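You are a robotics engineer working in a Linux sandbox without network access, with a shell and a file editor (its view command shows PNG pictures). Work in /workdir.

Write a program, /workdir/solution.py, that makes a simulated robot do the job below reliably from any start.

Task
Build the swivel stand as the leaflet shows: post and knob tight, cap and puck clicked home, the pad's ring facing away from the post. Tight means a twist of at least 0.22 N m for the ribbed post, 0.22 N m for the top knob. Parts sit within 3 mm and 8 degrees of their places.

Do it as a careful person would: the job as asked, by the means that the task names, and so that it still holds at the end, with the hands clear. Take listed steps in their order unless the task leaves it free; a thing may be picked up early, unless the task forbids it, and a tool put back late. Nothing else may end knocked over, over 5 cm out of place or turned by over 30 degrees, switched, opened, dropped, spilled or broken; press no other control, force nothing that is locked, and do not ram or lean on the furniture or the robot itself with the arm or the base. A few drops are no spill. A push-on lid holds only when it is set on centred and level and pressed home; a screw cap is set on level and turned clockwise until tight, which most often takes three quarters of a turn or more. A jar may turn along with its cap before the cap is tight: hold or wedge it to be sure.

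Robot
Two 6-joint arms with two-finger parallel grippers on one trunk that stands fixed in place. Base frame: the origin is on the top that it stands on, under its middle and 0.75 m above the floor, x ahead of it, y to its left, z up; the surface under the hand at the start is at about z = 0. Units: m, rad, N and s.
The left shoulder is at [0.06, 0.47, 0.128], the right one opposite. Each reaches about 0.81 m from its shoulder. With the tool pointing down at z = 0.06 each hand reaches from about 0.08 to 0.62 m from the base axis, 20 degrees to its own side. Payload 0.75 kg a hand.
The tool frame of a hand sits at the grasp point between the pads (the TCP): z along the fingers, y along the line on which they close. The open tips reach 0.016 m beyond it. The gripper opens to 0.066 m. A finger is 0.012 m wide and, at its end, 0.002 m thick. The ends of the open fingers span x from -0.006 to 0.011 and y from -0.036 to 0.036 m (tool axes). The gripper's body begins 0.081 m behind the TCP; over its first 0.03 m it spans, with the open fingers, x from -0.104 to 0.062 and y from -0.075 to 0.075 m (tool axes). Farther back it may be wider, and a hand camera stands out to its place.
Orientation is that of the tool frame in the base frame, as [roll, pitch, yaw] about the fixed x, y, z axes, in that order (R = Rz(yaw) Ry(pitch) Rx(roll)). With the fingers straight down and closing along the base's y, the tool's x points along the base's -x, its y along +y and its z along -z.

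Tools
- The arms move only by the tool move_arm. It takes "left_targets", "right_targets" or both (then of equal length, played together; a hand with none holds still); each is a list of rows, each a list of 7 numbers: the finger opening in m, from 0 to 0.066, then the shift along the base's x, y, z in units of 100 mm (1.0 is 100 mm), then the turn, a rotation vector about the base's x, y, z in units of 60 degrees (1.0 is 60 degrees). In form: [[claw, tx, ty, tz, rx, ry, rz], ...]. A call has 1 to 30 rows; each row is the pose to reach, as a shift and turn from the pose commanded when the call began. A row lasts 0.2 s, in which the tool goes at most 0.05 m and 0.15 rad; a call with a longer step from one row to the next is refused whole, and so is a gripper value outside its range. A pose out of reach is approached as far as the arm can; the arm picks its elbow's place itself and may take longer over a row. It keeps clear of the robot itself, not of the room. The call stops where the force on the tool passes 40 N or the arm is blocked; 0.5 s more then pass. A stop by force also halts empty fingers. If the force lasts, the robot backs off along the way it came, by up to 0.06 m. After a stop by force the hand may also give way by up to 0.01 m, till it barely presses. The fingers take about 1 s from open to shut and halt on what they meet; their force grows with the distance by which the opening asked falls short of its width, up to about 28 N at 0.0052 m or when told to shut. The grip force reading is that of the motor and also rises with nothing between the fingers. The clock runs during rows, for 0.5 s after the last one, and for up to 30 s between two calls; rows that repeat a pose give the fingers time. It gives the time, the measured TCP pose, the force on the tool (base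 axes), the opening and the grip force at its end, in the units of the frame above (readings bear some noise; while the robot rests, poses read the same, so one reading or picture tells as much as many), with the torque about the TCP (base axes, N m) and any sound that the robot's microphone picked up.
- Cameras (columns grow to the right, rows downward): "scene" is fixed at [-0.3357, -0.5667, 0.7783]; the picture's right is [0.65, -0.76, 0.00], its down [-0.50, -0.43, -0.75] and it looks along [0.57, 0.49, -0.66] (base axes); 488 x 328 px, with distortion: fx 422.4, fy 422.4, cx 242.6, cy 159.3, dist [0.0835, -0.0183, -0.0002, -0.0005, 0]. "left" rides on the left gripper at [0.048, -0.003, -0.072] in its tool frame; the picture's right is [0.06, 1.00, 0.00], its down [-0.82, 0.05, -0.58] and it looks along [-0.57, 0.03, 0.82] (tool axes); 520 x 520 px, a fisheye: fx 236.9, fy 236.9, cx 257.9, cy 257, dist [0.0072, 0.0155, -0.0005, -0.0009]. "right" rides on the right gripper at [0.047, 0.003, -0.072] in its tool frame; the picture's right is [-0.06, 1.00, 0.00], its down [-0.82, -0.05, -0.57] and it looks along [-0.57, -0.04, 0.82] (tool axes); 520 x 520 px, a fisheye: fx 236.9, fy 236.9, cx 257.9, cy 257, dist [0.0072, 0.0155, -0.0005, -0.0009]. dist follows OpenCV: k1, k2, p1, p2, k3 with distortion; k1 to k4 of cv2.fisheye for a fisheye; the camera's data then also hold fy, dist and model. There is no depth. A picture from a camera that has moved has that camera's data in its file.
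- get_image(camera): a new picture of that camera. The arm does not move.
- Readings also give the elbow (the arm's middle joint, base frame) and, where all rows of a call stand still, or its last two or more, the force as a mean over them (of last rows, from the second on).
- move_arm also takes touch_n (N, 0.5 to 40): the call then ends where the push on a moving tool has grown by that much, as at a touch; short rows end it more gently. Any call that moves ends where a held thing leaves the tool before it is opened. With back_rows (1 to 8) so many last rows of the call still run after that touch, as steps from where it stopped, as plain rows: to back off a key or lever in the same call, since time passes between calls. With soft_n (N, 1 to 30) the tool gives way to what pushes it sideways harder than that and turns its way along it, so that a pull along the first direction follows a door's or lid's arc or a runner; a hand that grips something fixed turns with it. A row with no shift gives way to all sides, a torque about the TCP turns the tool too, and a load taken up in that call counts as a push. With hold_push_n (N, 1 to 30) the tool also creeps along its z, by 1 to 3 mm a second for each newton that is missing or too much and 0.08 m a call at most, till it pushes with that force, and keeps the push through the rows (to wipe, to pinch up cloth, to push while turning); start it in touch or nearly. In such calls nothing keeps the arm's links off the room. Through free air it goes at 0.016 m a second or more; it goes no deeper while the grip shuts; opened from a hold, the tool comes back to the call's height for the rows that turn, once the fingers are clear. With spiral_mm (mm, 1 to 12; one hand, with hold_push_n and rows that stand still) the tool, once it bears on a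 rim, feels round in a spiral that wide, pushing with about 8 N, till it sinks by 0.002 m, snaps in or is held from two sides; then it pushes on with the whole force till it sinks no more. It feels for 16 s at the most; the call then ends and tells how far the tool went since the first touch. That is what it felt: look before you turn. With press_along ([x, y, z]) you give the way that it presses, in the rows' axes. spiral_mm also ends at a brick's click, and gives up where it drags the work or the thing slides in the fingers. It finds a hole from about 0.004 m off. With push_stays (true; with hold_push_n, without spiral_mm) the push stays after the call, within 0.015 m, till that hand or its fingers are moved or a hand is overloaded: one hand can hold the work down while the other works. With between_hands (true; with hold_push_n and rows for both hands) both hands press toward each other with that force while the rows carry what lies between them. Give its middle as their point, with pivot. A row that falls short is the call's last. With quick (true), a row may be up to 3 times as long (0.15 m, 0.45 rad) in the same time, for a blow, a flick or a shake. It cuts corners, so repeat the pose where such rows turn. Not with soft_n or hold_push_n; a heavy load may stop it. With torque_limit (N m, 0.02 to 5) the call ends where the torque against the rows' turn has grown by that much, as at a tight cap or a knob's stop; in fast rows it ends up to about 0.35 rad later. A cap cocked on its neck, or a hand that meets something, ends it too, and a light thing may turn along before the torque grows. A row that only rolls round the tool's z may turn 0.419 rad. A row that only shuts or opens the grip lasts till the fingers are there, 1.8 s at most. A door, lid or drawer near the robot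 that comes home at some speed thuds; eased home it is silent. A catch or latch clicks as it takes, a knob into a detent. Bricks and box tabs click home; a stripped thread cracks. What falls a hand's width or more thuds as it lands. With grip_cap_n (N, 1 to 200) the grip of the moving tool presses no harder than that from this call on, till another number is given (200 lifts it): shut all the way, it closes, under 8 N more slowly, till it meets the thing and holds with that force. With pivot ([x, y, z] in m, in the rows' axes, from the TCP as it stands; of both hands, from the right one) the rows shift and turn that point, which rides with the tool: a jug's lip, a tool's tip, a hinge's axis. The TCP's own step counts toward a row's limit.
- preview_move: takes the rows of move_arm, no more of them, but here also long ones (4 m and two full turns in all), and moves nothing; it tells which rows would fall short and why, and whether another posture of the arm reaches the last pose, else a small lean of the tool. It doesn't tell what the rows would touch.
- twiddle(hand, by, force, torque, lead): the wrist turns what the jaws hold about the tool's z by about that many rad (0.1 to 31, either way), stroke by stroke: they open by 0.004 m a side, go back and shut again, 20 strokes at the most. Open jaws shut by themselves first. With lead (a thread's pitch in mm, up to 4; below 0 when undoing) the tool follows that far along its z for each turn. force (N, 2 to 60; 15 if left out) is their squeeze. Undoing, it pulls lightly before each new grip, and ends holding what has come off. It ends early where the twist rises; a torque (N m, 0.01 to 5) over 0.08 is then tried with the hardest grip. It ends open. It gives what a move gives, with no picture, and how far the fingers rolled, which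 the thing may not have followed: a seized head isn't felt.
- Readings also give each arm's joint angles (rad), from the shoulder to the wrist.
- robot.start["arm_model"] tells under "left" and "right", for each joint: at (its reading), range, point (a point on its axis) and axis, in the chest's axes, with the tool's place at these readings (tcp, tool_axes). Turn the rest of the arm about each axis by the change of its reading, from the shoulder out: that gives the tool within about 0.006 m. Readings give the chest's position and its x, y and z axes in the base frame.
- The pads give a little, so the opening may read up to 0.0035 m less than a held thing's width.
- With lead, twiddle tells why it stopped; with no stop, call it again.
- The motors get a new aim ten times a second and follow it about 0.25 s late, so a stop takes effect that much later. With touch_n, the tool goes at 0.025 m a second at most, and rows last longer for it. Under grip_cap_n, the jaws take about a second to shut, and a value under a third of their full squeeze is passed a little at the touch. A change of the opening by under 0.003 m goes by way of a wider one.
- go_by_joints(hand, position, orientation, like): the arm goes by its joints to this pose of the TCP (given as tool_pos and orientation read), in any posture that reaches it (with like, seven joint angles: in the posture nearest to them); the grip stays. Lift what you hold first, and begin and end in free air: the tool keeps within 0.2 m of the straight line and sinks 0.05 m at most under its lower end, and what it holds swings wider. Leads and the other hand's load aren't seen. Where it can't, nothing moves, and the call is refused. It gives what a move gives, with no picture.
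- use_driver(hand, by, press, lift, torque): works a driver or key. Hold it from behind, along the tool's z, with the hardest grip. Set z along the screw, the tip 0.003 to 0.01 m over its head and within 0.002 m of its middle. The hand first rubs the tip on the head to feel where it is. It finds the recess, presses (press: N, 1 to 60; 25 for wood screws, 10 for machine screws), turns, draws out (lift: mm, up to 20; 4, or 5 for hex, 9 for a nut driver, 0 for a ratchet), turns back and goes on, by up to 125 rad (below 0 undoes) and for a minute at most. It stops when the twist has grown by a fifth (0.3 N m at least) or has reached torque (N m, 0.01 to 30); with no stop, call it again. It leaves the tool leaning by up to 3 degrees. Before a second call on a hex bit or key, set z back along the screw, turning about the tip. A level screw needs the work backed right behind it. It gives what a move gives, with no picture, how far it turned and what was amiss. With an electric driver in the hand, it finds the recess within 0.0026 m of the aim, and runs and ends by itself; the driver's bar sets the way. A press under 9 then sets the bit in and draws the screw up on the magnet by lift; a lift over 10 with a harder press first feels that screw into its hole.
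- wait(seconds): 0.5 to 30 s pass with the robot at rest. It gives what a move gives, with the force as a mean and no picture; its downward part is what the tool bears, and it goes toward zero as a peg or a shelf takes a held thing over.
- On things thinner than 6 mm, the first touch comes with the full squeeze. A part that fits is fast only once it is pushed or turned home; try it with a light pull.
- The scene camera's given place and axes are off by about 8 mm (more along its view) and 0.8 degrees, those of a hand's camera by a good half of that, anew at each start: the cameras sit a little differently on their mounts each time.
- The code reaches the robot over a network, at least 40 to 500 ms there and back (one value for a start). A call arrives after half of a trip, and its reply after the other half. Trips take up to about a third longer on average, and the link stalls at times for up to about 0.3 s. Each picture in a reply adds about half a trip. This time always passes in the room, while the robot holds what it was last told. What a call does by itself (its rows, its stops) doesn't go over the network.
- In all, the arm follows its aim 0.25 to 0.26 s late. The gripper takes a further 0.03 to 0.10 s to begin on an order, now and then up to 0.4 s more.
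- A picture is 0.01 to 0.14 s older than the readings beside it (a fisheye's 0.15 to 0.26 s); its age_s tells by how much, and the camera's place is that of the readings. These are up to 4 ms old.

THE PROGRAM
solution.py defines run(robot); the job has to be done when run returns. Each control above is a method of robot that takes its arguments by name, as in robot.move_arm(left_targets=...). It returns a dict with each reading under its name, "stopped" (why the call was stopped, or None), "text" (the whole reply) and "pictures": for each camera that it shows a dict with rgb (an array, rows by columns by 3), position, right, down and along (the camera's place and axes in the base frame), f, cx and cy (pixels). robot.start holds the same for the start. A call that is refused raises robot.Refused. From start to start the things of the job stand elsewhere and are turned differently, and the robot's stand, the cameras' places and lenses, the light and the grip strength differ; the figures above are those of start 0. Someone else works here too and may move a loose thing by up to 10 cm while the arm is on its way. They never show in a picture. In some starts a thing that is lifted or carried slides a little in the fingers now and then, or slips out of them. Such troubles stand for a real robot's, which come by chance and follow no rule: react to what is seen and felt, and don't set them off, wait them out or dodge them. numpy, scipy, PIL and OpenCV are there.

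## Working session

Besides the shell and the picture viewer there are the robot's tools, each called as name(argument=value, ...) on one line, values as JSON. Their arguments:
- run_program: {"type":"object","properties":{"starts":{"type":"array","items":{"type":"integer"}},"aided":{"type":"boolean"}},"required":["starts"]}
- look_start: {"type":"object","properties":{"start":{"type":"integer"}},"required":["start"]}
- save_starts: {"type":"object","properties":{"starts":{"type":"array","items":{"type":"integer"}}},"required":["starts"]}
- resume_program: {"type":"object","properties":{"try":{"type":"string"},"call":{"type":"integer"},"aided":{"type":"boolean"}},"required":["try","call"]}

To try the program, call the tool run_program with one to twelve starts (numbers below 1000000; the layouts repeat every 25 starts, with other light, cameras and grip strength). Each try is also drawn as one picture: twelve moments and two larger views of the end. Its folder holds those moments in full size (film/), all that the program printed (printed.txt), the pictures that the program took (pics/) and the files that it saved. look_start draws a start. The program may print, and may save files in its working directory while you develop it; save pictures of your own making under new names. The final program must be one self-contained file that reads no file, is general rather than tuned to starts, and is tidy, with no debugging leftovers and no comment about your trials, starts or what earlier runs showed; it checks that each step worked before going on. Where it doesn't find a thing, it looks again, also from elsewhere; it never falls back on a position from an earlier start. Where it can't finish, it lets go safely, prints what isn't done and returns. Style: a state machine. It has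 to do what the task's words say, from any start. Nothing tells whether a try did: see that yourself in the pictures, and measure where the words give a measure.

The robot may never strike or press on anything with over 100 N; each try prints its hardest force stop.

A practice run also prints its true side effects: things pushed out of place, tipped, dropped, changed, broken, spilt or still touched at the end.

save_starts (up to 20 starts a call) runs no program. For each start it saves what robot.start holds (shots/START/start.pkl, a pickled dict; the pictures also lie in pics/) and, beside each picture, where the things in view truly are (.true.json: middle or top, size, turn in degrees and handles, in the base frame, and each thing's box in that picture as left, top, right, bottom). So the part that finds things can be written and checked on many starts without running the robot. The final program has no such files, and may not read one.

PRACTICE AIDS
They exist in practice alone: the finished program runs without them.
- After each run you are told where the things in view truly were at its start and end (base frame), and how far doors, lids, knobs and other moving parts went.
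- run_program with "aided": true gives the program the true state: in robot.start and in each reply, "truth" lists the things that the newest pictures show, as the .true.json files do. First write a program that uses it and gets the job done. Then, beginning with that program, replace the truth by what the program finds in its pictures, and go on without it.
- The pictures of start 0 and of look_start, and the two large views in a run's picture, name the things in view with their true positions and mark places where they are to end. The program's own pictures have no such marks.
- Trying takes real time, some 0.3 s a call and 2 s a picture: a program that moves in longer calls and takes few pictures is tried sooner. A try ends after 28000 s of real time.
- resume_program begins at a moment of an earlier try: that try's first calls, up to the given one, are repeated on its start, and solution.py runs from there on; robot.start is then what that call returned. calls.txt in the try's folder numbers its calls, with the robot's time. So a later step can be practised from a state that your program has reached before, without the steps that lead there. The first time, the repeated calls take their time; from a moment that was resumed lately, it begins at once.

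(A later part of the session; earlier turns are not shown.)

```bash
cd /workdir && cat src/i_job.py
```

```text
# ---------------------------------------------------------------- the state machine

SMALL = ("slug",) * 4 + ("trim", "glide", "glide", "puck", "cap", "knob")
# Things are sought in these rounds, the large ones first.
KIT = (SCENERY, ("plate", "cover", "collar", "link"), SMALL + ("post", "cradle", "socket"))
SITES = [p for p in itertools.product(np.arange(0.18, 0.27, 0.01), np.arange(-0.06, 0.02, 0.01), [0])
         if norm(p[:2] - SHOULDER["right"][:2]) < 0.495 and norm(p[:2] - SHOULDER["left"][:2]) < 0.53]
KEEP_OUT = {"slug": 0.086, "cover": 0.08, "trim": 0.09, "post": 0.11, "link": 0.13, "socket": 0.13}
MOST_TRIES = 14


def upright_at(places):
    return [pose(place, rz(a * DEG)) for place in places for a in ANY_TURN]


class Job(Fitter):
    """Each state is a method that does its work and gives the next state."""

    def __init__(self, robot):
        super().__init__(robot)
        self.site, self.move, self.overview = None, None, []

    @property
    def step(self):
        return next((step for step in self.steps if not step.done), None)

    def loose(self):
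        return [body for body in self.others(self.part("plate")) if body.kind in GRIPS]

    def blockers(self, site):
        return [body for body in self.loose()
                if norm(apply(body.T, surface_points(body.solids))[:, :2] - site[:2]).min() < KEEP_OUT.get(body.kind, 0.105)]

    def free_places(self, body, arms, lying):
        """Poses for the body on one free spot after another, the roomiest and nearest first. They are upright
        unless it had toppled where it was lying."""
        others = self.others(body) + [Body("site", [disc(110, 0, 20, DARK)], pose(self.site))]
        outline, start = surface_points(body.solids), body.T[:3, 3]
        rest = lying[:3, :3] if has_toppled(lying) else np.eye(3)
        turned = [on_table(body.solids, rz(a * DEG) @ rest) for a in ANY_TURN]
        enough = norm(apply(turned[0], outline)[:, :2]).max() + 0.04

        def merit(spot):
            room, head_room = clearance(spot[None], others, enough), clearance(spot[None] + 0.11 * UP, others, 0.15)
            return 12 * room + 4 * head_room - norm(spot - start)

        spots, offered = [SHOULDER[arm.hand] * [1, 1, 0] + reach * rz(SIDE[arm.hand] * bearing)[:, 0] for arm in arms
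                          for reach in np.arange(0.26, 0.48, 0.03) for bearing in np.arange(0, 1.4, 0.08)], [start]
        for spot in sorted(spots, key=merit, reverse=True):
            if len(offered) <= 8 and norm(np.array(offered) - spot).min() > 0.06:
                offered.append(spot)
                yield [shifted(T, spot) for T in turned if clearance(apply(T, outline) + spot, others) > 0.015]

    def plan_aside(self, body):
        """A move of the body to a free spot, or else of a neighbour that may be in the way."""
        gaps = {other: norm(other.T[:2, 3] - body.T[:2, 3]) for other in self.loose() if other.kind != "pad"}
        crowd = [other for other in sorted(gaps, key=gaps.get) if gaps[other] < 0.11]
        moves = (self.plan_move(other, places) for other in crowd if self.plan_move(other, [other.T])
                 for places in self.free_places(other, self.arms, other.T))
        return next(filter(None, moves), None)

    def plan_righting(self, body):
        """A move that tips a toppled part up, or else one that lays it so that the next move can."""
        spots, angle = list(self.free_places(body, self.arms, body.T)), min(tilt_of(body.T), 2 * max(LEANS) * DEG)
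        direct = ([tipped(body.solids, T, angle) for T in places] for places in spots)
        handy = ([T for T in places if self.plan_move(replace(body, local=T), [tipped(body.solids, T, angle)])]
                 for places in spots)
        return next(filter(None, (self.plan_move(body, goals) for goals in itertools.chain(direct, handy))), None)

    def reopen_popped(self):
        """If fewer parts are clicked home than should be, the likeliest one is to be pressed again."""
        home = [step for step in reversed(self.steps) if step.fixing == "clicks" and step.done]
        suspect = min(home, key=lambda step: step.silent_presses, default=None)
        if home and self.sounds.count("snap") - self.sounds.count("pop") < len(home) and suspect.silent_presses < 2:
            suspect.done = False

    # ---- states

    def survey(self):
        world, photos = self.world, self.overview
        self.park(self.arms[1])
        for arm in self.arms:
            for view in VIEWS:
                self.travel(arm, hand_pose(arm.hand, *view))
                photos.append(self.photograph(arm))
            self.park(arm)
        world.calibrate(photos)
        for kind in sum(KIT, ()):
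            world.lose(Body(kind, SHAPES[kind], pose()))
        self.stow_pad(Body("pad", SHAPES["pad"], pose()))
        for rounds, least in (([SMALL + ("plate", "cover")], 0.45), (KIT, 0.6)):
            for body in world.bodies:
                body.missed = not body.parent
            for kinds in rounds:
                self.locate([body for body in world.bodies if body.kind in kinds], photos, least)
            for photo in photos:
                world.absorb([photo])
        return self.plan

    def tell_ring(self):
        holder = self.part("holder")
        if not ring_is_in_front(self.part("pad"), self.overview):
            self.world.put(holder, None, holder.T @ pose(R=rz(np.pi)), spread(2, 2))
        return self.tell_puck

    def tell_puck(self):
        """The puck is shaped much like a slug, but it is white from every side, and steel only where it mirrors
        a lamp. Discs that leave a doubt are looked at from the side."""
        world = self.world
        discs = [body for body in world.bodies if body.kind in ("slug", "puck")]
        whiteness = {body: dimmest(body, world.bodies, self.overview) for body in discs}
        for arm, body in itertools.product(self.arms, sorted(discs, key=whiteness.get)):
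            if min(whiteness[body], sorted(whiteness.values())[-2]) > 0.68:
                whiteness[body] = min(whiteness[body], dimmest(body, world.bodies, self.side_photos(arm, body)))
        note("   whiteness", [(body.kind, round(float(w), 2)) for body, w in whiteness.items()])  # DEV
        puck, whitest = self.part("puck"), max(discs, key=whiteness.get)
        for body, T in ((puck, whitest.T), (whitest, puck.T)):
            world.put(body, None, T, spread(2, 2))
        self.overview = []
        return self.plan

    def search(self):
        """Look from one place after another, the nearest first, until the missed thing is found. If it shows
        plainly from none of them, the best hunch will do."""
        body = self.world.missed()[0]
        views = [(arm, hand_pose(arm.hand, *view)) for arm in self.arms for view in VIEWS]
        for arm, view in sorted(views, key=lambda v: norm(apply(v[1], (-0.08, 0, 0.2)) - body.T[:3, 3])):
            if body.missed and clearance(apply(view, hand_points(OPEN)), self.world.bodies) > 0.03:
                self.park(self.mate(arm))
                self.travel(arm, view, OPEN)
                self.look(arm)
        if body.hunch is not NO_MATCH:
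            self.world.put(body, None, body.hunch[1], spread(4, 4))
        if body.missed:
            print(f"The {body.kind} can't be found.")
        return self.finish if body.missed else self.plan

    def inspect(self):
        """Look at a dropped part from the side as well, to be sure which way up it lies."""
        body, photos = self.world.dropped()[0], self.clues
        across = 3 * cross(body.T[:3, 2], UP)
        for arm in self.arms:
            self.park(self.mate(arm))
            photos = photos + self.side_photos(arm, body, across)
        body.local = T = Search(self.others(body), photos).best_fit(body, place_of(body.solids, body.T), 0)[1]
        if body.kind in HOLE_WIDTHS and not hole_is_below(body, photos):
            T = tipped(body.solids, T, np.pi)
        self.world.put(body, None, T, spread(3, 4))
        note("   inspected", body.kind, tilt_of(T) / DEG, T[:3, 2], place_of(body.solids, T) * 1e3, true_of(body.kind, T[:3, 3]))  # DEV
        body.dropped = False
        return self.plan

    def plan(self):
        checkpoint(self, "plan")  # DEV
        self.reopen_popped()
        plate, step = self.part("plate"), self.step
        if self.world.missed():
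            return self.search
        if self.world.dropped():
            return self.inspect
        if self.overview:
            return self.tell_ring
        if step is None or max(step.setbacks, step.moves) > MOST_TRIES:
            return self.finish
        if self.site is None:
            self.site = min(map(np.array, SITES), key=lambda p: len(self.blockers(p)) + norm(p - (0.21, -0.01, 0)))
        if norm(plate.T[:3, 3] - self.site) > 0.022:
            body = (self.blockers(self.site) + [plate])[0]
            self.move = self.plan_move(plate, self.stand_goals(self.site)) if body is plate else None
        else:
            goals, spares = self.goals(step), [body for body in self.loose() if body.kind == step.kind]
            body = step.body = step.body or min(spares, key=lambda spare: norm((spare.T - goals[0])[:3, 3]))
            self.move = self.plan_righting(body) if has_toppled(body.T) else self.plan_move(body, goals, step)
        self.move, step.moves = self.move or self.plan_aside(body), step.moves + 1
        if self.move:
            return self.take
        if not body.parent:
            self.world.lose(body)
        raise Setback(f"the {body.kind} can't be gripped where it seems to be")

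    def take(self):
        move, step = self.move, self.move.step
        self.grasp(move)
        move.sounds_before = len(self.sounds)
        if step and step.fixing != "rests" and step.sits(above=step.entries[0] - 1.5):
            move.seat, move.eyes = step.nearest_seat(move.body.local), (move.arm,)
            return self.tighten if step.fixing == "screws" else self.click
        self.lift(move)
        return self.fit if step else self.put_down

    def put_down(self):
        self.park(self.mate(self.move.arm))
        self.set_down(self.move.arm, self.move.body, self.move.goals)
        note("   set down", truth_offset(self.move.body))  # DEV
        return self.plan

    def put_back(self):
        """Return the held part to where it lay, or to a free spot, so that it can be gripped anew."""
        move = self.move
        if move.body.kind == "pad":
            move.step = replace(PAD_IN_HOLDER, body=move.body)
            return self.fit
        free = clearance(apply(move.origin, surface_points(move.body.solids)), self.others(move.body)) > 0.01
        places = next(self.free_places(move.body, [move.arm], move.origin))
        move.step, move.goals = None, [move.origin] + places if free else places
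        return self.put_down

    def fit(self):
        checkpoint(self, "fit")  # DEV
        move = self.move
        if move.step in self.steps and (move.tries > 2 or self.part("plate").missed or not move.held_well()):
            return self.put_back
        self.bring(move)
        self.insert(move)
        return {"rests": self.let_go, "screws": self.tighten, "clicks": self.click}[move.step.fixing]

    def tighten(self):
        self.screw(self.move)
        return self.let_go

    def click(self):
        move = self.move
        for force in (12, 19, 26):
            if not self.has_clicked(move):
                move.arm.press(force)
                note("   press", force, move.arm.T[2, 3] * 1e3, move.arm.reply[move.arm.hand + "_force"])  # DEV
        if not self.has_clicked(move):
            if self.held(move.arm):
                raise Setback(f"the {move.body.kind} does not click")
            move.step.silent_presses += 1
        return self.let_go

    def let_go(self):
        move, carrier = self.move, self.part(self.move.step.carrier)
        if move.body.kind == "socket":
            move.seat = pose(move.seat[:3, 3])  # It is the same either way round, and the pad's turn counts from it.
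        if move.slipped:
            self.world.put(move.body, carrier, move.seat, spread(1, 4, 2, 3))
        else:
            move.arm.press(5 if move.step.fixing == "clicks" else 0)
            self.release(move.arm, move.body, carrier, move.seat)
        return self.check

    def check(self):
        """Look whether the part sits. One that has slipped may well be elsewhere, so it has to show plainly."""
        move = self.move
        body, step, least = move.body, move.step, 0.55 if move.slipped else 0.2
        stuck = [move.seat @ pose(height * MM * UP, ry(sag * DEG))
                 for height in np.arange(0, step.entries[-1] + 3, 4) for sag in {0, step.sag}]
        seen = self.look(*move.eyes, guesses={body: (stuck + strayed(body)[0], spread(1, 4, 2, 3))},
                         doubted=body if move.slipped else None)
        note("   seen", seen[body], twist_between(move.seat, body.local) * 1e3, true_of(body.kind, body.T[:3, 3]))  # DEV
        if seen[body] < least and seen[self.part("plate")] > 0.2:
            self.world.lose(body)
        if seen[body] < least or not step.sits():
            raise Setback(f"the {step.name} does not sit right")
        step.done = step.fixing == "rests" or not move.slipped
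        return self.plan

    def recover(self):
        """Get the hands clear and look; then go on with the part that is still held, if any."""
        move, step = self.move, self.step or self.steps[-1]
        step.setbacks += 1
        if step.setbacks > MOST_TRIES + 3:
            return self.finish
        over_seat = move and move.step and move.eyes and self.held(move.arm) and norm(self.offset(move)[:2]) < 8 * MM
        for arm in self.arms:
            self.get_clear(arm)
        if not self.world.bodies:
            return self.survey
        if over_seat and not self.held(move.arm):
            move.slipped = True
            return self.let_go
        self.look(*self.arms)
        if not move or not self.held(move.arm):
            return self.plan
        move.tries += 1
        return self.fit if move.step else self.put_back if move.tries > 2 else self.put_down

    def finish(self):
        """Set down whatever is still held, and take the hands away."""
        for arm in self.arms:
            load = self.held(arm)
            if load:
                arm.sink(load.T[2, 3] + 5 * MM)
                self.release(arm, load, None, load.T)
        for arm in self.arms:
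            self.park(arm)

    def work(self, state):
        while state:
            try:
                state = state()
            except (Setback, self.arms[0].robot.Refused) as trouble:
                note("SETBACK", trouble)  # DEV
                if False:  # DEV
                    print(f"Setback: {trouble}.")  # DEDENT
                state = None if state == self.finish else self.recover


def run(robot):
    job = Job(robot)
    job.work(job.survey)
    undone = [step.name for step in job.steps if not step.done]
    print(f"Not done: {', '.join(undone)}." if undone else "The stand is built.")
```

```bash
cd /workdir && cat src/a_base.py src/b_shapes.py
```

```text
import itertools
import re
from dataclasses import dataclass, field, replace
from functools import cached_property, lru_cache

import cv2
import numpy as np
from scipy.optimize import linear_sum_assignment
from scipy.spatial.transform import Rotation

MM = 1e-3
DEG = np.pi / 180
HANDS = ("left", "right")
OPEN = 0.066
UP = np.array([0.0, 0.0, 1.0])
DOWN = np.diag([-1.0, 1.0, -1.0])


# ---------------------------------------------------------------- poses

def rx(a):
    c, s = np.cos(a), np.sin(a)
    return np.array([[1.0, 0, 0], [0, c, -s], [0, s, c]])


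def ry(a):
    c, s = np.cos(a), np.sin(a)
    return np.array([[c, 0, s], [0, 1.0, 0], [-s, 0, c]])


def rz(a):
    c, s = np.cos(a), np.sin(a)
    return np.array([[c, -s, 0], [s, c, 0], [0, 0, 1.0]])


def turn(vector):
    return cv2.Rodrigues(np.array(vector, float))[0]


def turn_vector(R):
    return Rotation.from_matrix(R).as_rotvec()


def pose(p=(0, 0, 0), R=None):
    T = np.eye(4)
    T[:3, 3] = p
    if R is not None:
        T[:3, :3] = R
    return T


def inverse(T):
    return pose(-T[:3, 3] @ T[:3, :3], T[:3, :3].T)


def apply(T, points):
    return np.asarray(points) @ T[:3, :3].T + T[:3, 3]


def shifted(T, shift):
    return pose(T[:3, 3] + shift, T[:3, :3])


def nudged(T, twist):
    """T shifted by twist[:3] and turned about its own origin by twist[3:], in base axes."""
    return pose(T[:3, 3] + twist[:3], turn(twist[3:]) @ T[:3, :3])


def twist_between(A, B):
    """The twist that nudges A onto B."""
    return np.r_[B[:3, 3] - A[:3, 3], turn_vector(B[:3, :3] @ A[:3, :3].T)]


def skew(v):
    return np.array([[0.0, -v[2], v[1]], [v[2], 0, -v[0]], [-v[1], v[0], 0]])


def adjoint(T):
    """Turns a twist in the frame T into one about the base's origin."""
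    A = np.kron(np.eye(2), T[:3, :3])
    A[:3, 3:] = skew(T[:3, 3]) @ T[:3, :3]
    return A


def yaw_of(T):
    return np.arctan2(T[1, 0] - T[0, 1], T[0, 0] + T[1, 1])


def tilt_of(T):
    return np.arccos(np.clip(T[2, 2], -1, 1))


def is_tilted(T):
    return tilt_of(T) > 5 * DEG


def has_toppled(T):
    return tilt_of(T) > 45 * DEG


def wrap(a, period=2 * np.pi):
    return (a + period / 2) % period - period / 2


def norm(v):
    return np.sqrt((np.asarray(v) ** 2).sum(-1))


def unit(v):
    return v / np.maximum(norm(v), 1e-12)[..., None]


def cross(a, b):
    return a[..., [1, 2, 0]] * b[..., [2, 0, 1]] - a[..., [2, 0, 1]] * b[..., [1, 2, 0]]


# ---------------------------------------------------------------- kinematics

SIDE = {"left": -1.0, "right": 1.0}
SHOULDER = {"left": np.array([0.06, 0.47, 0.128]), "right": np.array([0.06, -0.47, 0.128])}
UPPER_ARM, FOREARM, WRIST_TO_TCP, ELBOW_SET = 0.30588, 0.3, 0.19974, 0.1959
JOINT_MIN = np.array([-2.9, -1.7, 0.42, -1.5, 0.4, -2.97])
JOINT_MAX = np.array([2.9, 1.17, 3.02, 1.5, 2.14, 2.97])


def joint_axes(hand, q):
    """The tool pose, and each joint's axis and a point on it."""
    s, shoulder = SIDE[hand], SHOULDER[hand]
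    waist = rz(s * q[0])
    elbow = shoulder + (waist @ ry(q[1] + ELBOW_SET))[:, 2] * UPPER_ARM
    forearm = waist @ ry(q[1] + q[2]) @ rz(s * q[3])
    wrist = elbow + forearm[:, 2] * FOREARM
    R = forearm @ ry(q[4]) @ rz(s * q[5])
    axes = np.array([s * UP, waist[:, 1], waist[:, 1], s * forearm[:, 2], forearm[:, 1], s * R[:, 2]])
    return pose(wrist + R[:, 2] * WRIST_TO_TCP, R), axes, np.array([shoulder] * 2 + [elbow] + [wrist] * 3)


def forward(hand, q):
    return joint_axes(hand, q)[0]


def jacobian(hand, q):
    T, axes, points = joint_axes(hand, q)
    return np.vstack([cross(axes, T[:3, 3] - points).T, axes.T])


def joints_for(hand, T):
    """Elbow-up joint angles; the elbow is straight where T is too far away."""
    s = SIDE[hand]
    wrist = T[:3, 3] - T[:3, 2] * WRIST_TO_TCP - SHOULDER[hand]
    heading = np.arctan2(wrist[1], wrist[0])
    span = np.clip(norm(wrist), 0.02, UPPER_ARM + FOREARM - 1e-6)
    slope = np.arctan2(norm(wrist[:2]), wrist[2])
    upper = slope - np.arccos((UPPER_ARM ** 2 + span ** 2 - FOREARM ** 2) / (2 * UPPER_ARM * span)) - ELBOW_SET
    fore = slope + np.arccos((FOREARM ** 2 + span ** 2 - UPPER_ARM ** 2) / (2 * FOREARM * span))
    M = (rz(heading) @ ry(fore)).T @ T[:3, :3]
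    return np.array([s * heading, upper, fore - upper, s * np.arctan2(M[1, 2], M[0, 2]),
                     np.arccos(np.clip(M[2, 2], -1, 1)), s * np.arctan2(M[2, 1], -M[2, 0])])


# ---------------------------------------------------------------- shapes of the parts

TABLE, DARK, DARK_SIDE, WHITE, WHITE_SIDE, STEEL, STEEL_SIDE, RED, RED_SIDE, CREAM, CREAM_SIDE = range(11)
# Colours relative to that of the table top.
COLOURS = np.array([[0.85, 0.85, 0.85], [0.45, 0.32, 0.27], [0.15, 0.13, 0.12], [1.9, 1.35, 1.1],
                    [1.0, 0.75, 0.6], [1.25, 0.89, 0.74], [0.7, 0.65, 0.62], [1.4, 0.25, 0.2],
                    [0.7, 0.15, 0.13], [1.6, 1.1, 0.85], [1.2, 0.85, 0.7]])
OCTAGON = np.array([[1, 0], [0, 1], [0.70711, 0.70711], [0.70711, -0.70711]])


@dataclass(eq=False)
class Solid:
    """A rounded rectangle (a circle if half equals corner) drawn out along z, maybe with a hole."""
    half: np.ndarray
    corner: float
    low: float
    high: float
    paint: int
    frame: np.ndarray
    hole: "Solid" = None
    outlines: str = "top foot sides"

    def moved(self, T):
        return replace(self, frame=T @ self.frame, hole=self.hole and self.hole.moved(T))

    def span(self, origin, rays):
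        """Where rays (own frame) enter and leave, and whether they enter by an end face."""
        rays = np.where(abs(rays) < 1e-9, 1e-9, rays)
        a, b = (self.low - origin[2]) / rays[:, 2], (self.high - origin[2]) / rays[:, 2]
        if self.half.max() <= self.corner:
            square = rays[:, 0] ** 2 + rays[:, 1] ** 2
            middle = -(rays[:, :2] @ origin[:2]) / square
            under = middle ** 2 - (origin[:2] @ origin[:2] - self.corner ** 2) / square
            chord = np.sign(under) * np.sqrt(abs(under))
            near, far = middle - chord, middle + chord
        else:
            reach = abs(OCTAGON) @ (self.half - self.corner) + self.corner
            speed = rays[:, :2] @ OCTAGON.T + 1e-12
            middle, chord = -(OCTAGON @ origin[:2]) / speed, reach / abs(speed)
            near, far = (middle - chord).max(1), (middle + chord).min(1)
        ends = np.minimum(a, b)
        return np.maximum(near, ends), np.minimum(far, np.maximum(a, b)), ends > near

    def cast(self, origin, rays):
        """Depth (inf for a miss) and paint of the first surface that each ray meets."""
        near, far, on_end = self.span(origin, rays)
        if self.hole:
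            enter, leave, _ = self.hole.span(origin, rays)
            inside = (enter <= near + 1e-7) & (leave > near)
            on_floor = origin[2] + leave * rays[:, 2] < self.hole.low + 1e-6
            near, on_end = np.where(inside, leave + 1e-7, near), np.where(inside, on_floor, on_end)
        return np.where((near < far) & (near > 0), near, np.inf), np.where(on_end, self.paint, self.paint + 1)

    def distance(self, points):
        """Distance of points (own frame) from the surface, below zero inside."""
        d = abs(points[:, :2]) - (self.half - self.corner)
        side = norm(np.maximum(d, 0)) + np.minimum(d.max(1), 0) - self.corner
        end = np.maximum(self.low - points[:, 2], points[:, 2] - self.high)
        return np.hypot(np.maximum(side, 0), np.maximum(end, 0)) + np.minimum(np.maximum(side, end), 0)

    def rim(self, step):
        """Points round the outline as (corner x, corner y, angle of the normal)."""
        if self.half.max() <= self.corner:
            count = int(np.clip(2 * np.pi * self.corner / step, 12, 110))
            return np.c_[np.zeros((count, 2)), np.arange(count) * 2 * np.pi / count]
        rows = []
        for k, (x, y) in enumerate(((1, 0), (0, 1), (-1, 0), (0, -1))):
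            count = int(np.clip(2 * self.half[1 - k % 2] / step, 3, 30))
            rows += [(x or t, y or t, k * np.pi / 2) for t in (2 * np.arange(count) + 1) / count - 1]
        return np.array(rows)

    def marks(self, eye, step):
        """Points on the outlines seen from eye, as rim() plus (share of the height, is upright)."""
        rim, rows = self.rim(step), [np.zeros((0, 5))]
        for name, level in (("foot", 0.0), ("top", 1.0)):
            if name in self.outlines:
                rows.append(np.c_[rim, np.full(len(rim), level), np.zeros(len(rim))])
        if "sides" in self.outlines:
            signs = np.array([[1, 1], [-1, 1], [-1, -1], [1, -1]])
            towards = signs * (self.half - self.corner) - eye[:2]
            ahead = np.arctan2(-eye[1], -eye[0])
            bearing = wrap(np.arctan2(towards[:, 1], towards[:, 0]) - ahead)
            spread = np.arcsin(np.minimum(1, self.corner / norm(towards)))
            count = int(np.clip((self.high - self.low) * norm(eye[:2]) / norm(eye) / step, 1, 16))
            for side in (1, -1):
                k = np.argmax(side * bearing + spread)
                angle = ahead + bearing[k] + side * (spread[k] + np.pi / 2)
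                rows.append(np.array([(*signs[k], angle, (i + 0.5) / count, 1) for i in range(count)]))
        return np.vstack(rows)

    def points(self, marks):
        """Places and tangents of marks in the part's frame."""
        c, s = np.cos(marks[:, 2]), np.sin(marks[:, 2])
        places = np.c_[marks[:, :2] * (self.half - self.corner) + self.corner * np.c_[c, s],
                       self.low + marks[:, 3] * (self.high - self.low)]
        tangents = np.where(marks[:, 4:] > 0, UP, np.c_[-s, c, 0 * c])
        return apply(self.frame, places), tangents @ self.frame[:3, :3].T


def box(half, corner, low, high, paint, at=(0, 0), yaw=0, hole=None, outlines="top foot sides", frame=None):
    """A solid from sizes in mm and degrees; hole is (half, corner, floor)."""
    frame = pose((at[0] * MM, at[1] * MM, 0), rz(yaw * DEG)) if frame is None else frame
    if hole:
        hole = box(*hole, high, paint, frame=frame, outlines="top foot" if hole[2] <= 0 else "top")
    return Solid(np.array(half) * MM, corner * MM, low * MM, high * MM, paint, frame, hole, outlines)


def disc(radius, low, high, paint, bore=None, floor=None, **more):
    hole = bore and ((bore, bore), bore, low if floor is None else floor)
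    return box((radius, radius), radius, low, high, paint, hole=hole, **more)


def corners(solids):
    return np.vstack([apply(s.frame, list(itertools.product(*np.c_[-s.half, s.half], (s.low, s.high))))
                      for s in solids])


def on_table(solids, R):
    """The pose in which a thing, turned by R, rests on the table with its middle over the origin."""
    boxes = corners(solids).reshape(-1, 8, 3) @ R.T
    middle = np.average(boxes.mean(1), axis=0, weights=[s.half.prod() * (s.high - s.low) for s in solids])
    return pose(-np.r_[middle[:2], min(0, boxes[..., 2].min())], R)


def place_of(solids, T):
    """The point of the table under the middle of a thing at the pose T."""
    return (T - on_table(solids, T[:3, :3]))[:3, 3] * [1, 1, 0]


POCKETS = [38.2 * rz(a * DEG)[:2, 0] for a in (45, 135, 225, 315)]
ROUND_PIN, SQUARE_PIN, LINK_PIN = np.array([36.0, 42.0]), np.array([44.3, -36.0]), np.array([-89.3, 0.0])
SHAPES = {
    "plate": [disc(65.9, 0, 4.2, DARK), disc(61.5, 4.2, 7.6, DARK, outlines="top"),
              disc(10.7, 7.6, 44.8, DARK), disc(3.2, 44.8, 59.4, STEEL)]
             + [disc(16.3, 7.6, 10.8, DARK, bore=15.1, at=at, outlines="top") for at in POCKETS],
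    "slug": [disc(13.65, 0.2, 13, STEEL)],
    "cover": [disc(65.4, 0, 19.6, DARK), disc(20.0, 24, 33.8, DARK, bore=11.5, outlines="top")],
    "trim": [disc(21.0, 0.5, 7.2, STEEL, bore=11.4)],
    "post": [disc(19.4, 0, 39.5, DARK), disc(8.8, 39.5, 71.6, STEEL), disc(3.3, 71.6, 85.4, STEEL)],
    "glide": [disc(19.5, 0.2, 7.25, WHITE, bore=9.35)],
    "collar": [disc(23.8, 0, 17.25, DARK, bore=9.35), disc(4.0, 9.1, 21.8, STEEL, at=ROUND_PIN),
               box((4.9, 4.9), 0.5, 9.1, 24, STEEL, at=SQUARE_PIN), disc(2.7, 24, 32.5, STEEL, at=SQUARE_PIN)]
              + [disc(10.9, 0, 9.1, DARK, at=at) for at in (ROUND_PIN, SQUARE_PIN)]
              + [box((17, 7.9), 0, 0, 9.1, DARK, at=0.65 * at, yaw=np.arctan2(at[1], at[0]) / DEG)
                 for at in (ROUND_PIN, SQUARE_PIN)],
    "knob": [disc(19.0, 0, 17.3, DARK), disc(12.15, 17, 19.75, STEEL, outlines="top")],
    "cradle": [disc(17.85, 16.9, 25.2, DARK, bore=14.0, floor=21.5), disc(10.5, 0, 16.9, DARK)],
    "link": [box((10.7, 10.6), 7.8, 0, 15.3, DARK, hole=((5.15, 5.15), 0, 0)),
             box((44.5, 8.65), 1, 0.4, 15.1, DARK, at=(-54.8, 0)),
             box((4.5, 4.4), 0.5, 15.1, 26, STEEL, at=LINK_PIN)],
    "puck": [disc(13.9, 0, 11.3, WHITE)],
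    "cap": [disc(8.8, 0, 10.1, RED)],
    "socket": [box((15.9, 9.95), 3.3, 0, 35.75, DARK, hole=((6.85, 4.9), 0, 14))],
    "pad": [box((42.2, 50.4), 9.5, -3.75, 3.75, DARK, frame=pose((0, 0, 0.0722), rx(np.pi / 2))),
            disc(23.3, 3.7, 3.9, WHITE, bore=19.4, frame=pose((0, 0, 0.076), rx(np.pi / 2)), outlines="top"),
            box((4.9, 3.1), 0, 10, 22, DARK), box((3.3, 1.2), 0, 0.4, 10, DARK)],
    "holder": [box((49.5, 21.5), 0, 0, 3, CREAM), box((32, 8.5), 0, 3, 27, CREAM, outlines="")],
    "leaflet": [box((94, 210), 0, 0, 3, CREAM),
                box((2, 210), 0, 0, 303, CREAM, frame=pose((-0.09, 0, 0), ry(28.5 * DEG)), outlines="")],
}
# How a dropped part may come to lie: tilted about y after a turn about z, in degrees.
TOPPLED = {"slug": [(90, 0)], "puck": [(90, 0)], "post": [(90, 0)], "cap": [(90, 0)], "socket": [(90, 0), (90, 90)],
           "knob": [(88, 0), (180, 0)], "cradle": [(66, 0), (180, 0)]}
# Parts whose ends have the same outline; only the underside has a hole that is wider than this (mm, along y).
HOLE_WIDTHS = {"cap": 3.2, "socket": 8.2}
```

```bash
cd /workdir && cat src/h_task.py
```

```text
# ---------------------------------------------------------------- handling parts

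PARK = (0.33, 0.47, 0.24, 0)
VIEWS = ((0.20, 0.10, 0.21, -80), (0.31, 0.04, 0.2, -50), (0.42, 0.13, 0.21, 0, 8), (0.45, 0.28, 0.21, -60),
         (0.47, 0.42, 0.21, 10, 8), (0.30, 0.42, 0.21, 60), (0.33, 0.22, 0.22, 0), (0.19, 0.19, 0.2, -50, -8))
HOVER, CRUISE, DAB, SHALLOW = 15 * MM, 0.1, 4 * MM, 5 * MM
TIGHT, LONGEST_THREAD = 0.33, 50
PLAY = {"collar": spread(0.4, 2.5, 0.5, 0.7), "cradle": spread(0.4, 0, 0.5, 1.2),
        "link": spread(0.4, 2, 0.5, 1.5), "socket": spread(0.4, 2, 0.5, 1.5)}
HAND_SOLIDS = [box((98, 80), 0, -160, -76, DARK, at=(-32, 0)), box((30, 45), 0, -76, -20, DARK),
               box((50, 50), 0, -250, -160, DARK)]
ROLLING_HAND = [disc(136, -160, -76, DARK)]


@dataclass
class Move:
    """A part, the arm that takes it with the tool's pose on it, where it lay and where it may end."""
    body: Body
    arm: Arm
    grip: Grip
    tool: np.ndarray
    origin: np.ndarray
    goals: list
    step: Step = None
    seat: np.ndarray = None
    eyes: tuple = ()
    tries: int = 0
    sounds_before: int = 0
    slipped: bool = False

    def held_well(self):
        """Whether the part still lies in the fingers as it should for being fitted."""
        error = twist_between(inverse(self.tool), self.body.local)
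        if self.step.fixing == "screws":
            return norm(error[3:5]) < 3.5 * DEG and norm(error[:2]) < 3 * MM
        fingers_too_low = self.step.entries[0] * MM < SHALLOW and error[2] < -2.5 * MM
        return norm(error[3:5]) < 13 * DEG and not fingers_too_low


def collar_headings(place):
    """The collar's turns at which the right arm reaches the parts that go onto it."""
    away = place - SHOULDER["right"]
    return np.arctan2(away[1], away[0]) - np.array([90, 75]) * DEG


def top_of(body):
    return apply(body.T, body.corners)[:, 2].max()


class Fitter:
    """What the two hands can do with the parts."""

    def __init__(self, robot):
        self.steps, self.sounds, self.clues = leaflet_steps(), [], []
        self.arms = [Arm(robot, hand, self.sounds) for hand in HANDS]
        self.world = World(self.arms)

    def part(self, kind):
        return next((body for body in self.world.bodies if body.kind == kind), None)

    def held(self, arm):
        return next((body for body in self.world.bodies if body.parent is arm), None)

    def others(self, body):
        return self.world.without([body])

    def mate(self, arm):
        return self.arms[arm is self.arms[0]]

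    def grips(self, body):
        if has_toppled(body.T):
            return [toppled_grip(body)]
        carried = [other.kind for other in self.world.group(body) if other is not body]
        return next(([grip] for kind, grip in STAND_GRIPS.items() if kind in carried), GRIPS[body.kind])

    def locate(self, bodies, photos, least, per_metre=0.0):
        """Seek the bodies in the photos. A match counts less the farther it lies from the last known place;
        one that falls short is kept as a hunch."""
        world, known = self.world, self.world.without(self.world.missed())
        for k, (score, T) in Search(known, photos).find([world.lumped(body) for body in bodies]).items():
            body, score = bodies[k], score - per_metre * norm((T - bodies[k].T)[:2, 3])
            if clearance(apply(T, surface_points(body.solids)), known) > -8 * MM or body.kind in SCENERY:
                if score > least:
                    world.put(body, None, T, spread(4, 4))
                elif score > body.hunch[0]:
                    body.hunch = score, T

    def photograph(self, arm):
        photo, mate = arm.photograph(), self.mate(arm)
        for points in [HAND_BODY] + [finger_points(FINGER_BODY, mate.width, side) for side in (1, -1)]:
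            photo.blank_out(apply(mate.T, points))
        return photo

    def look(self, *arms, **hints):
        """Take a photo with each arm, and seek in them whatever is missed; gives each body's agreement."""
        world, photos = self.world, [self.photograph(arm) for arm in arms]
        seen = world.absorb(photos, **hints)
        missed = world.missed()
        self.clues = self.clues[-2:] + photos if missed else []
        if missed:
            self.locate(missed, self.clues, 0.65, 0.25)
        return seen if missed == world.missed() else world.absorb(photos, **hints)

    def jog_stand(self):
        """Allow for what a touch may have done to the stand."""
        self.world.loosen(self.part("plate"), spread(0.5, 0.5))
        for step in self.steps:
            if step.done:
                play = PLAY.get(step.kind, spread(0.4, 0, 0.5, 0.4))
                self.world.rattle(step.body, step.nearest_seat(step.body.local), play)

    def stow_pad(self, pad):
        """Take the pad to be in its holder; that is looked at before it is gripped."""
        holder = self.part("holder")
        self.world.put(pad, holder, PAD_IN_HOLDER.nearest_seat(inverse(holder.T) @ pad.T), spread(1, 1, 0.3, 1.5))

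    def has_clicked(self, move):
        return self.sounds[move.sounds_before:][-1:] == ["snap"]

    def route(self, arm, goal, opening):
        load, points, floor = self.held(arm), hand_points(max(arm.width, opening or 0)), CRUISE
        if load:
            points = np.vstack([points, apply(load.local, surface_points(self.world.lumped(load).solids))])
            floor = max([top_of(self.world.lumped(body)) + PASSING for body in self.world.missed()], default=0)
        return find_route(arm, goal, points, self.others(load) + [Body("hand", HAND_SOLIDS, self.mate(arm).T)], floor)

    def travel(self, arm, goal, opening=None):
        if not arm.anchored:
            arm.anchor()
        path = self.route(arm, goal, opening)
        if path is None:
            raise Setback(f"the {arm.hand} arm finds no free way")
        arm.opening, arm.hover = arm.opening if opening is None else opening, 0.0
        arm.follow(path, pace=0.6 if self.held(arm) else 1.0)
        arm.hover = goal[2, 3]

    def watch(self, arm, place, across, hands):
        """Take the arm's camera to where it sees the place from the side; tells whether it got there."""
        view = viewpoint(arm, place, across, hands, self.others(self.held(self.mate(arm))))
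        if view is None or not self.route(arm, view, OPEN):
            return False
        self.travel(arm, view, OPEN)
        note("   watch", (apply(view, arm.mount[:3, 3]) - place) * 1e3, arm.q)  # DEV
        return True

    def side_photos(self, arm, body, across=(0, 0, 0)):
        """A photo of the body from the side, or none if the arm can't get there."""
        if not self.watch(arm, body.T[:3, 3], across, [Body("hand", HAND_SOLIDS, self.mate(arm).T)]):
            return []
        self.look(arm)
        photo = self.photograph(arm)
        self.park(arm)
        return [photo]

    def withdraw(self, arm):
        """Rise straight to the height at which the hand arrived."""
        arm.go(shifted(arm.T, max(arm.hover - arm.T[2, 3], HOVER) * UP), pace=0.5)

    def get_clear(self, arm):
        """After a setback: note a lost part, open the fingers unless they hold one, and rise."""
        load = self.held(arm)
        arm.press(0)
        if load and arm.width < 0.75 * arm.load_width:
            (self.stow_pad if load.kind == "pad" else self.world.lose)(load)
        if not arm.opening and not self.held(arm):
            arm.open_to(arm.width + 12 * MM)
        if arm.T[2, 3] < (arm.hover or 0.19) - 8 * MM:
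            self.withdraw(arm)

    def park(self, arm):
        home = hand_pose(arm.hand, *PARK)
        if norm(arm.T[:3, 3] - home[:3, 3]) > 0.04:
            self.travel(arm, home)

    def goals(self, step):
        seat = self.part(step.carrier).T @ pose(np.array(step.seat) * MM)
        turns = collar_headings(seat[:3, 3]) - yaw_of(seat) if step.kind == "collar" else np.array(step.turns) * DEG
        return [seat @ pose(R=rz(a)) for a in turns]

    def rise(self, step):
        """How far above its seat a part arrives: clear of its carrier, and of the knob beside it."""
        carrier, knob = self.part(step.carrier), self.part("knob")
        tops = [top_of(body) for body in (carrier, knob) if body is carrier or body.parent and body is not step.body]
        return max(max(tops) - apply(carrier.T, np.array(step.seat) * MM)[2], step.entries[0] * MM) + HOVER

    def stand_goals(self, site):
        plate, collar = self.part("plate"), self.part("collar")
        if not collar.rests_on(plate):
            return upright_at([site])
        return [pose(site, rz(a + yaw_of(plate.T) - yaw_of(collar.T))) for a in collar_headings(site)]

    def plan_move(self, body, goals, step=None):
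        """The best arm and grip for taking the body to one of the goals, or None."""
        screw, rise = bool(step) and step.fixing == "screws", self.rise(step) if step else HOVER
        obstacles, best, least = self.others(body), None, np.inf
        beside = obstacles + [other for other in self.world.group(body) if other.kind not in (body.kind, "post", "knob")]
        for lean, grip, arm in itertools.product((0,) if screw else LEANS, self.grips(body), self.arms):
            if abs(lean) > grip.most_lean or step and not grip.fits or least < 0.06 * abs(lean) + 0.3:
                continue
            wide, narrow, known = hand_points(grip.opening), hand_points((grip.width + 8) * MM), {}
            for heading in grip.headings:
                tool = grip.tool(heading, lean, screw)
                cost = pose_cost(arm, body.T @ tool, 0.04, wide, beside) + 0.06 * abs(lean)
                for goal in goals if cost < least else ():
                    key = ((goal @ tool).round(3) + 0.0).tobytes()
                    if key not in known:
                        known[key] = pose_cost(arm, shifted(goal @ tool, 3 * MM * UP), rise, narrow, obstacles)
                    if cost + known[key] < least:
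                        best, least = Move(body, arm, grip, tool, body.T, goals, step), cost + known[key]
        return best

    def grasp(self, move):
        arm, body, grip, tool = move.arm, move.body, move.grip, move.tool
        self.park(self.mate(arm))
        rise = top_of(self.world.lumped(body)) - apply(body.T, np.array(grip.tips) * MM)[2] + HOVER
        if body.parent:
            rise = max(rise, top_of(body.parent) - body.T[2, 3] + HOVER)
        self.travel(arm, shifted(body.T @ tool, rise * UP), grip.opening)
        self.world.loosen(body, spread(2, 2))
        seen = self.look(arm)[body] > SEEN
        if not seen and not body.parent:
            self.world.lose(body)
        moved = twist_between(move.origin, body.T)
        if not seen or norm(moved[:3]) > 0.012 or norm(moved[3:]) > 25 * DEG:
            raise Setback(f"the {body.kind} is not where it was")
        arm.settle(shifted(body.T @ tool, rise * UP), PINCH, 5 * MM, 10 * MM)
        arm.approach(body.T @ tool, PINCH, 8 * MM)
        arm.line_up(body.T @ tool, PINCH, 1.2 * MM)
        arm.swing_to(PINCH, apply(body.T @ tool, PINCH)[2])
        arm.open_to(0)
        note("pick", body.kind, arm.hand, "lean", 180 - tilt_of(arm.T) / DEG, "width", arm.width, "off", twist_between(inverse(tool), inverse(arm.T) @ body.T) * 1e3)  # DEV
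        if abs(arm.width - grip.width * MM) > 4.5 * MM:
            raise Setback(f"the fingers missed the {body.kind}")

    def lift(self, move):
        arm, body = move.arm, move.body
        local, wanted, tips = inverse(arm.T) @ body.T, inverse(move.tool), np.array(move.grip.tips) * MM
        between_pads = shifted(wanted, (apply(local, tips) - apply(wanted, tips)) * [1, 0, 1])
        self.world.put(body, arm, between_pads, spread(1, 2, 0.7, 1.5))
        arm.load_width = arm.width
        self.withdraw(arm)
        seen = self.look(arm)
        note("   in hand", seen.get(body), twist_between(wanted, body.local) * 1e3)  # DEV
        if seen[body] < 0.25:
            raise Setback(f"the {body.kind} is not seen in the fingers")

    def best_goal(self, arm, body, goals, rise):
        points, obstacles = hand_points(arm.width + 8 * MM), self.others(body)
        costs = [pose_cost(arm, shifted(goal @ inverse(body.local), 5 * MM * UP), rise - 5 * MM, points, obstacles, 0) for goal in goals]
        if not np.isfinite(min(costs)):
            raise Setback(f"the {body.kind} can't be brought to its place as it is held")
        return goals[np.argmin(costs)]

    def release(self, arm, body, parent, local):
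        arm.open_to(arm.width + 12 * MM)
        self.world.put(body, parent, local, spread(0.7, 2, 1, 1) if parent else spread(2, 3))
        arm.hover = arm.T[2, 3] + top_of(self.world.lumped(body)) + HOVER - apply(arm.T, FINGER_BODY)[:, 2].min()
        self.jog_stand()
        self.withdraw(arm)

    def set_down(self, arm, body, goals):
        goal = self.best_goal(arm, body, goals, HOVER)
        self.travel(arm, shifted(goal @ inverse(body.local), 0.02 * UP))
        self.world.loosen(body, 2 * SLIP)
        self.look(arm)
        arm.go(shifted(goal @ inverse(body.local), -2.5 * MM * UP), pace=0.25, free=False)
        arm.press(0)
        self.release(arm, body, None, shifted(goal, (body.T - goal)[:3, 3] * [1, 1, 0]))
        if is_tilted(goal):
            self.world.lose(body)  # It goes on to tip or roll.
        self.look(arm)

    def tool_at(self, move, height):
        """The tool's pose when the held part is that far above its seat."""
        return shifted(self.part(move.step.carrier).T @ move.seat @ inverse(move.body.local), height * UP)

    def offset(self, move):
        return (move.body.T - self.part(move.step.carrier).T @ move.seat)[:3, 3]

    def bring(self, move):
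        """Take the part above its seat, and the other hand to where it can watch from the side."""
        arm, step, mate = move.arm, move.step, self.mate(move.arm)
        rise = self.rise(step)
        goal = self.best_goal(arm, move.body, self.goals(step), rise)
        move.seat = inverse(self.part(step.carrier).T) @ goal
        hands = [Body("hand", HAND_SOLIDS, self.tool_at(move, height)) for height in (0, rise)]
        if step.fixing == "screws":
            hands.append(Body("hand", ROLLING_HAND, hands[0].T))
        if clearance(apply(mate.T, HAND_BODY), hands) < 0.025:
            self.park(mate)
        self.travel(arm, self.tool_at(move, rise))
        move.eyes, place = (arm,), goal[:3, 3] + step.entries[-1] * MM * UP
        # A hand's own camera tells least along the tool's x; past the pad it sees nothing of the seat.
        for across in (3 * hands[0].T[:3, :2] if step.kind == "pad" else hands[0].T[:3, :1]).T:
            slip = 2.5 if len(move.eyes) == 1 else 0
            if self.watch(mate, place, across, hands):
                move.eyes = (arm, mate)
            self.observe(move, slip, doubted=move.body)

    def observe(self, move, slip, doubted=None):
        """Look at the held part and its carrier, and make sure that it can still go on."""
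        body, carrier = move.body, self.part(move.step.carrier)
        self.jog_stand()
        self.world.loosen(body, slip * SLIP)
        seen = self.look(*move.eyes, doubted=doubted)
        note("      look", seen[body], seen[carrier], self.offset(move) * 1e3, truth_offset(body, carrier))  # DEV
        if seen[carrier] < 0.2 or norm(self.offset(move)[:2]) > 0.015:
            raise Setback(f"the {carrier.kind} is not where it was")
        if seen[body] < 0.2 or not move.held_well():
            raise Setback(f"the {body.kind} has shifted in the fingers")
        self.best_goal(move.arm, body, [carrier.T @ move.seat], self.offset(move)[2] + HOVER)

    @staticmethod
    def coax(arm):
        """Push and wriggle, so that a bevel that rests on a rim slides in."""
        arm.press(11)
        for twist in (0.1, -0.2, 0.1):
            arm.roll_to(arm.roll + twist)
        arm.press(4)

    def find_entry(self, move, entry, within):
        """Dab the part down, round about where its way in should be, until it sinks below that height."""
        arm, body = move.arm, move.body
        arm.approach(self.tool_at(move, entry), body.local[:3, 3], min(7 * MM, self.offset(move)[2] - entry))
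        arm.line_up(self.tool_at(move, entry), body.local[:3, 3], 3 * within)
        self.observe(move, 0.5)
        for attempt in range(10):
            foot, aside = body.local[:3, 3], 0.45 * MM * np.sqrt(max(0, attempt - 1)) * rz(2.4 * attempt)[:, 0]
            aim = shifted(self.tool_at(move, entry), aside)
            arm.line_up(aim, foot, within)
            arm.swing_down(foot, apply(aim, foot)[2] + 1.5 * MM)
            before = self.offset(move)  # DEV
            arm.swing_on(foot, apply(aim, foot)[2] - DAB)
            note("   peck", before * 1e3, self.offset(move) * 1e3, "entry", entry * 1e3, "F", arm.reply[arm.hand + "_force"])  # DEV
            if entry < SHALLOW and self.offset(move)[2] > entry - DAB / 2 and norm(self.offset(move)[:2]) < 1.5 * MM:
                self.coax(arm)
                note("   coax", self.offset(move) * 1e3)  # DEV
            self.observe(move, 0.7, doubted=body if attempt else None)
            if self.offset(move)[2] < entry - DAB / 2 or self.has_clicked(move):
                return
        raise Setback(f"the {move.step.name} does not go on")

    def insert(self, move):
        arm, body, step = move.arm, move.body, move.step
        arm.settle(self.tool_at(move, self.offset(move)[2]), body.local[:3, 3], 4 * MM, 10 * MM)
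        for entry in step.entries:
            self.find_entry(move, entry * MM, (0.4 if entry == step.entries[-1] or step.frail else 1.2) * MM)
        if step.frail:
            arm.swing_on(body.local[:3, 3], body.T[2, 3] - self.offset(move)[2] + 2.5 * MM)
            self.observe(move, 1)
        elif step.entries[-1] * MM > SHALLOW:
            arm.go(self.tool_at(move, -3 * MM), pace=0.2, free=False)
        note("   down", self.offset(move) * 1e3, "F", arm.reply[arm.hand + "_force"])  # DEV
        if step.fixing == "rests" and self.offset(move)[2] > max(6, step.entries[-1] / 2) * MM:
            raise Setback(f"the {step.name} sticks on its way down")

    def free_rolls(self, arm, body):
        """The least and the most that the wrist can roll to where it is."""
        points, obstacles, ends = np.vstack([HAND_BODY]), self.others(body), []
        for way in (-1, 1):
            angle = arm.roll
            while way * angle < 2.6 and clearance(apply(arm.T @ pose(R=rz(angle + way * 0.1 - arm.roll)), points), obstacles) > 0.01:
                angle += way * 0.1
            ends.append(angle)
        return ends

    def stroke(self, arm, last, running):
        """Roll clockwise under a light push; tells whether the twist grew to tight over the running ones.
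        For the last twist a harder push keeps the stand from turning along."""
        arm.press(9)
        while arm.roll < last - 0.01:
            free, torque = np.median(running), arm.roll_to(min(arm.roll + 0.375, last))
            note("      roll", arm.roll, torque, arm.T[:3, 3] * 1e3, arm.reply[arm.hand + "_force"], true_of("plate", 0)[2], true_of("collar", 0)[2])  # DEV
            running.append(min(torque, 0.15))
            if torque > free + 0.15:
                arm.press(21)
                torques = [torque]
                while len(torques) < 12 and arm.roll < last + 0.2 and torques[-1] > free + 0.1:
                    torques.append(arm.roll_to(arm.roll + 0.05))
                    if len(torques) > 3 and np.mean(torques[-3:]) > free + TIGHT:
                        note("      twist", torques, true_of("plate", 0)[2], arm.reply[arm.hand + "_force"])  # DEV
                        return True
                note("      twist", torques, true_of("plate", 0)[2], arm.reply[arm.hand + "_force"])  # DEV
        return False

    def screw(self, move):
        """Turn the part down its thread, stroke by stroke, until it is tight."""
        arm, body, carrier = move.arm, move.body, self.part(move.step.carrier)
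        world, plate, running = self.world, self.part("plate"), [0.1]
        first, last = self.free_rolls(arm, body)
        above = arm.T[2, 3] - body.T[2, 3]
        for _ in range(int(LONGEST_THREAD / max(last - first, 1)) + 2):
            height = arm.T[2, 3] - above - (carrier.T @ move.seat)[2, 3]
            world.put(body, carrier, shifted(move.seat, height * UP), spread(0.3, 0, 1))
            before, tight = arm.T, self.stroke(arm, last, running)
            arm.press(0)
            moved = (arm.T - before)[:3, 3]
            plate.local, body.local = shifted(plate.local, moved * [1, 1, 0]), shifted(body.local, moved * UP)
            world.loosen(plate, spread(2, 3))
            note("   stroke", height * 1e3, moved * 1e3, true_of(body.kind, 0))  # DEV
            if tight:
                return
            arm.open_to(arm.width + 12 * MM)
            arm.roll_to(first)
            if not self.look(*move.eyes)[plate] > SEEN:
                raise Setback("the stand has moved")
            upright = rz(yaw_of(arm.T[:3, :3] @ DOWN)) @ DOWN
            arm.settle(pose(body.T[:3, 3] + above * UP, upright), np.zeros(3), 0.8 * MM, 1.5 * MM)
            arm.open_to(0)
        raise Setback(f"the {body.kind} does not come tight")
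```

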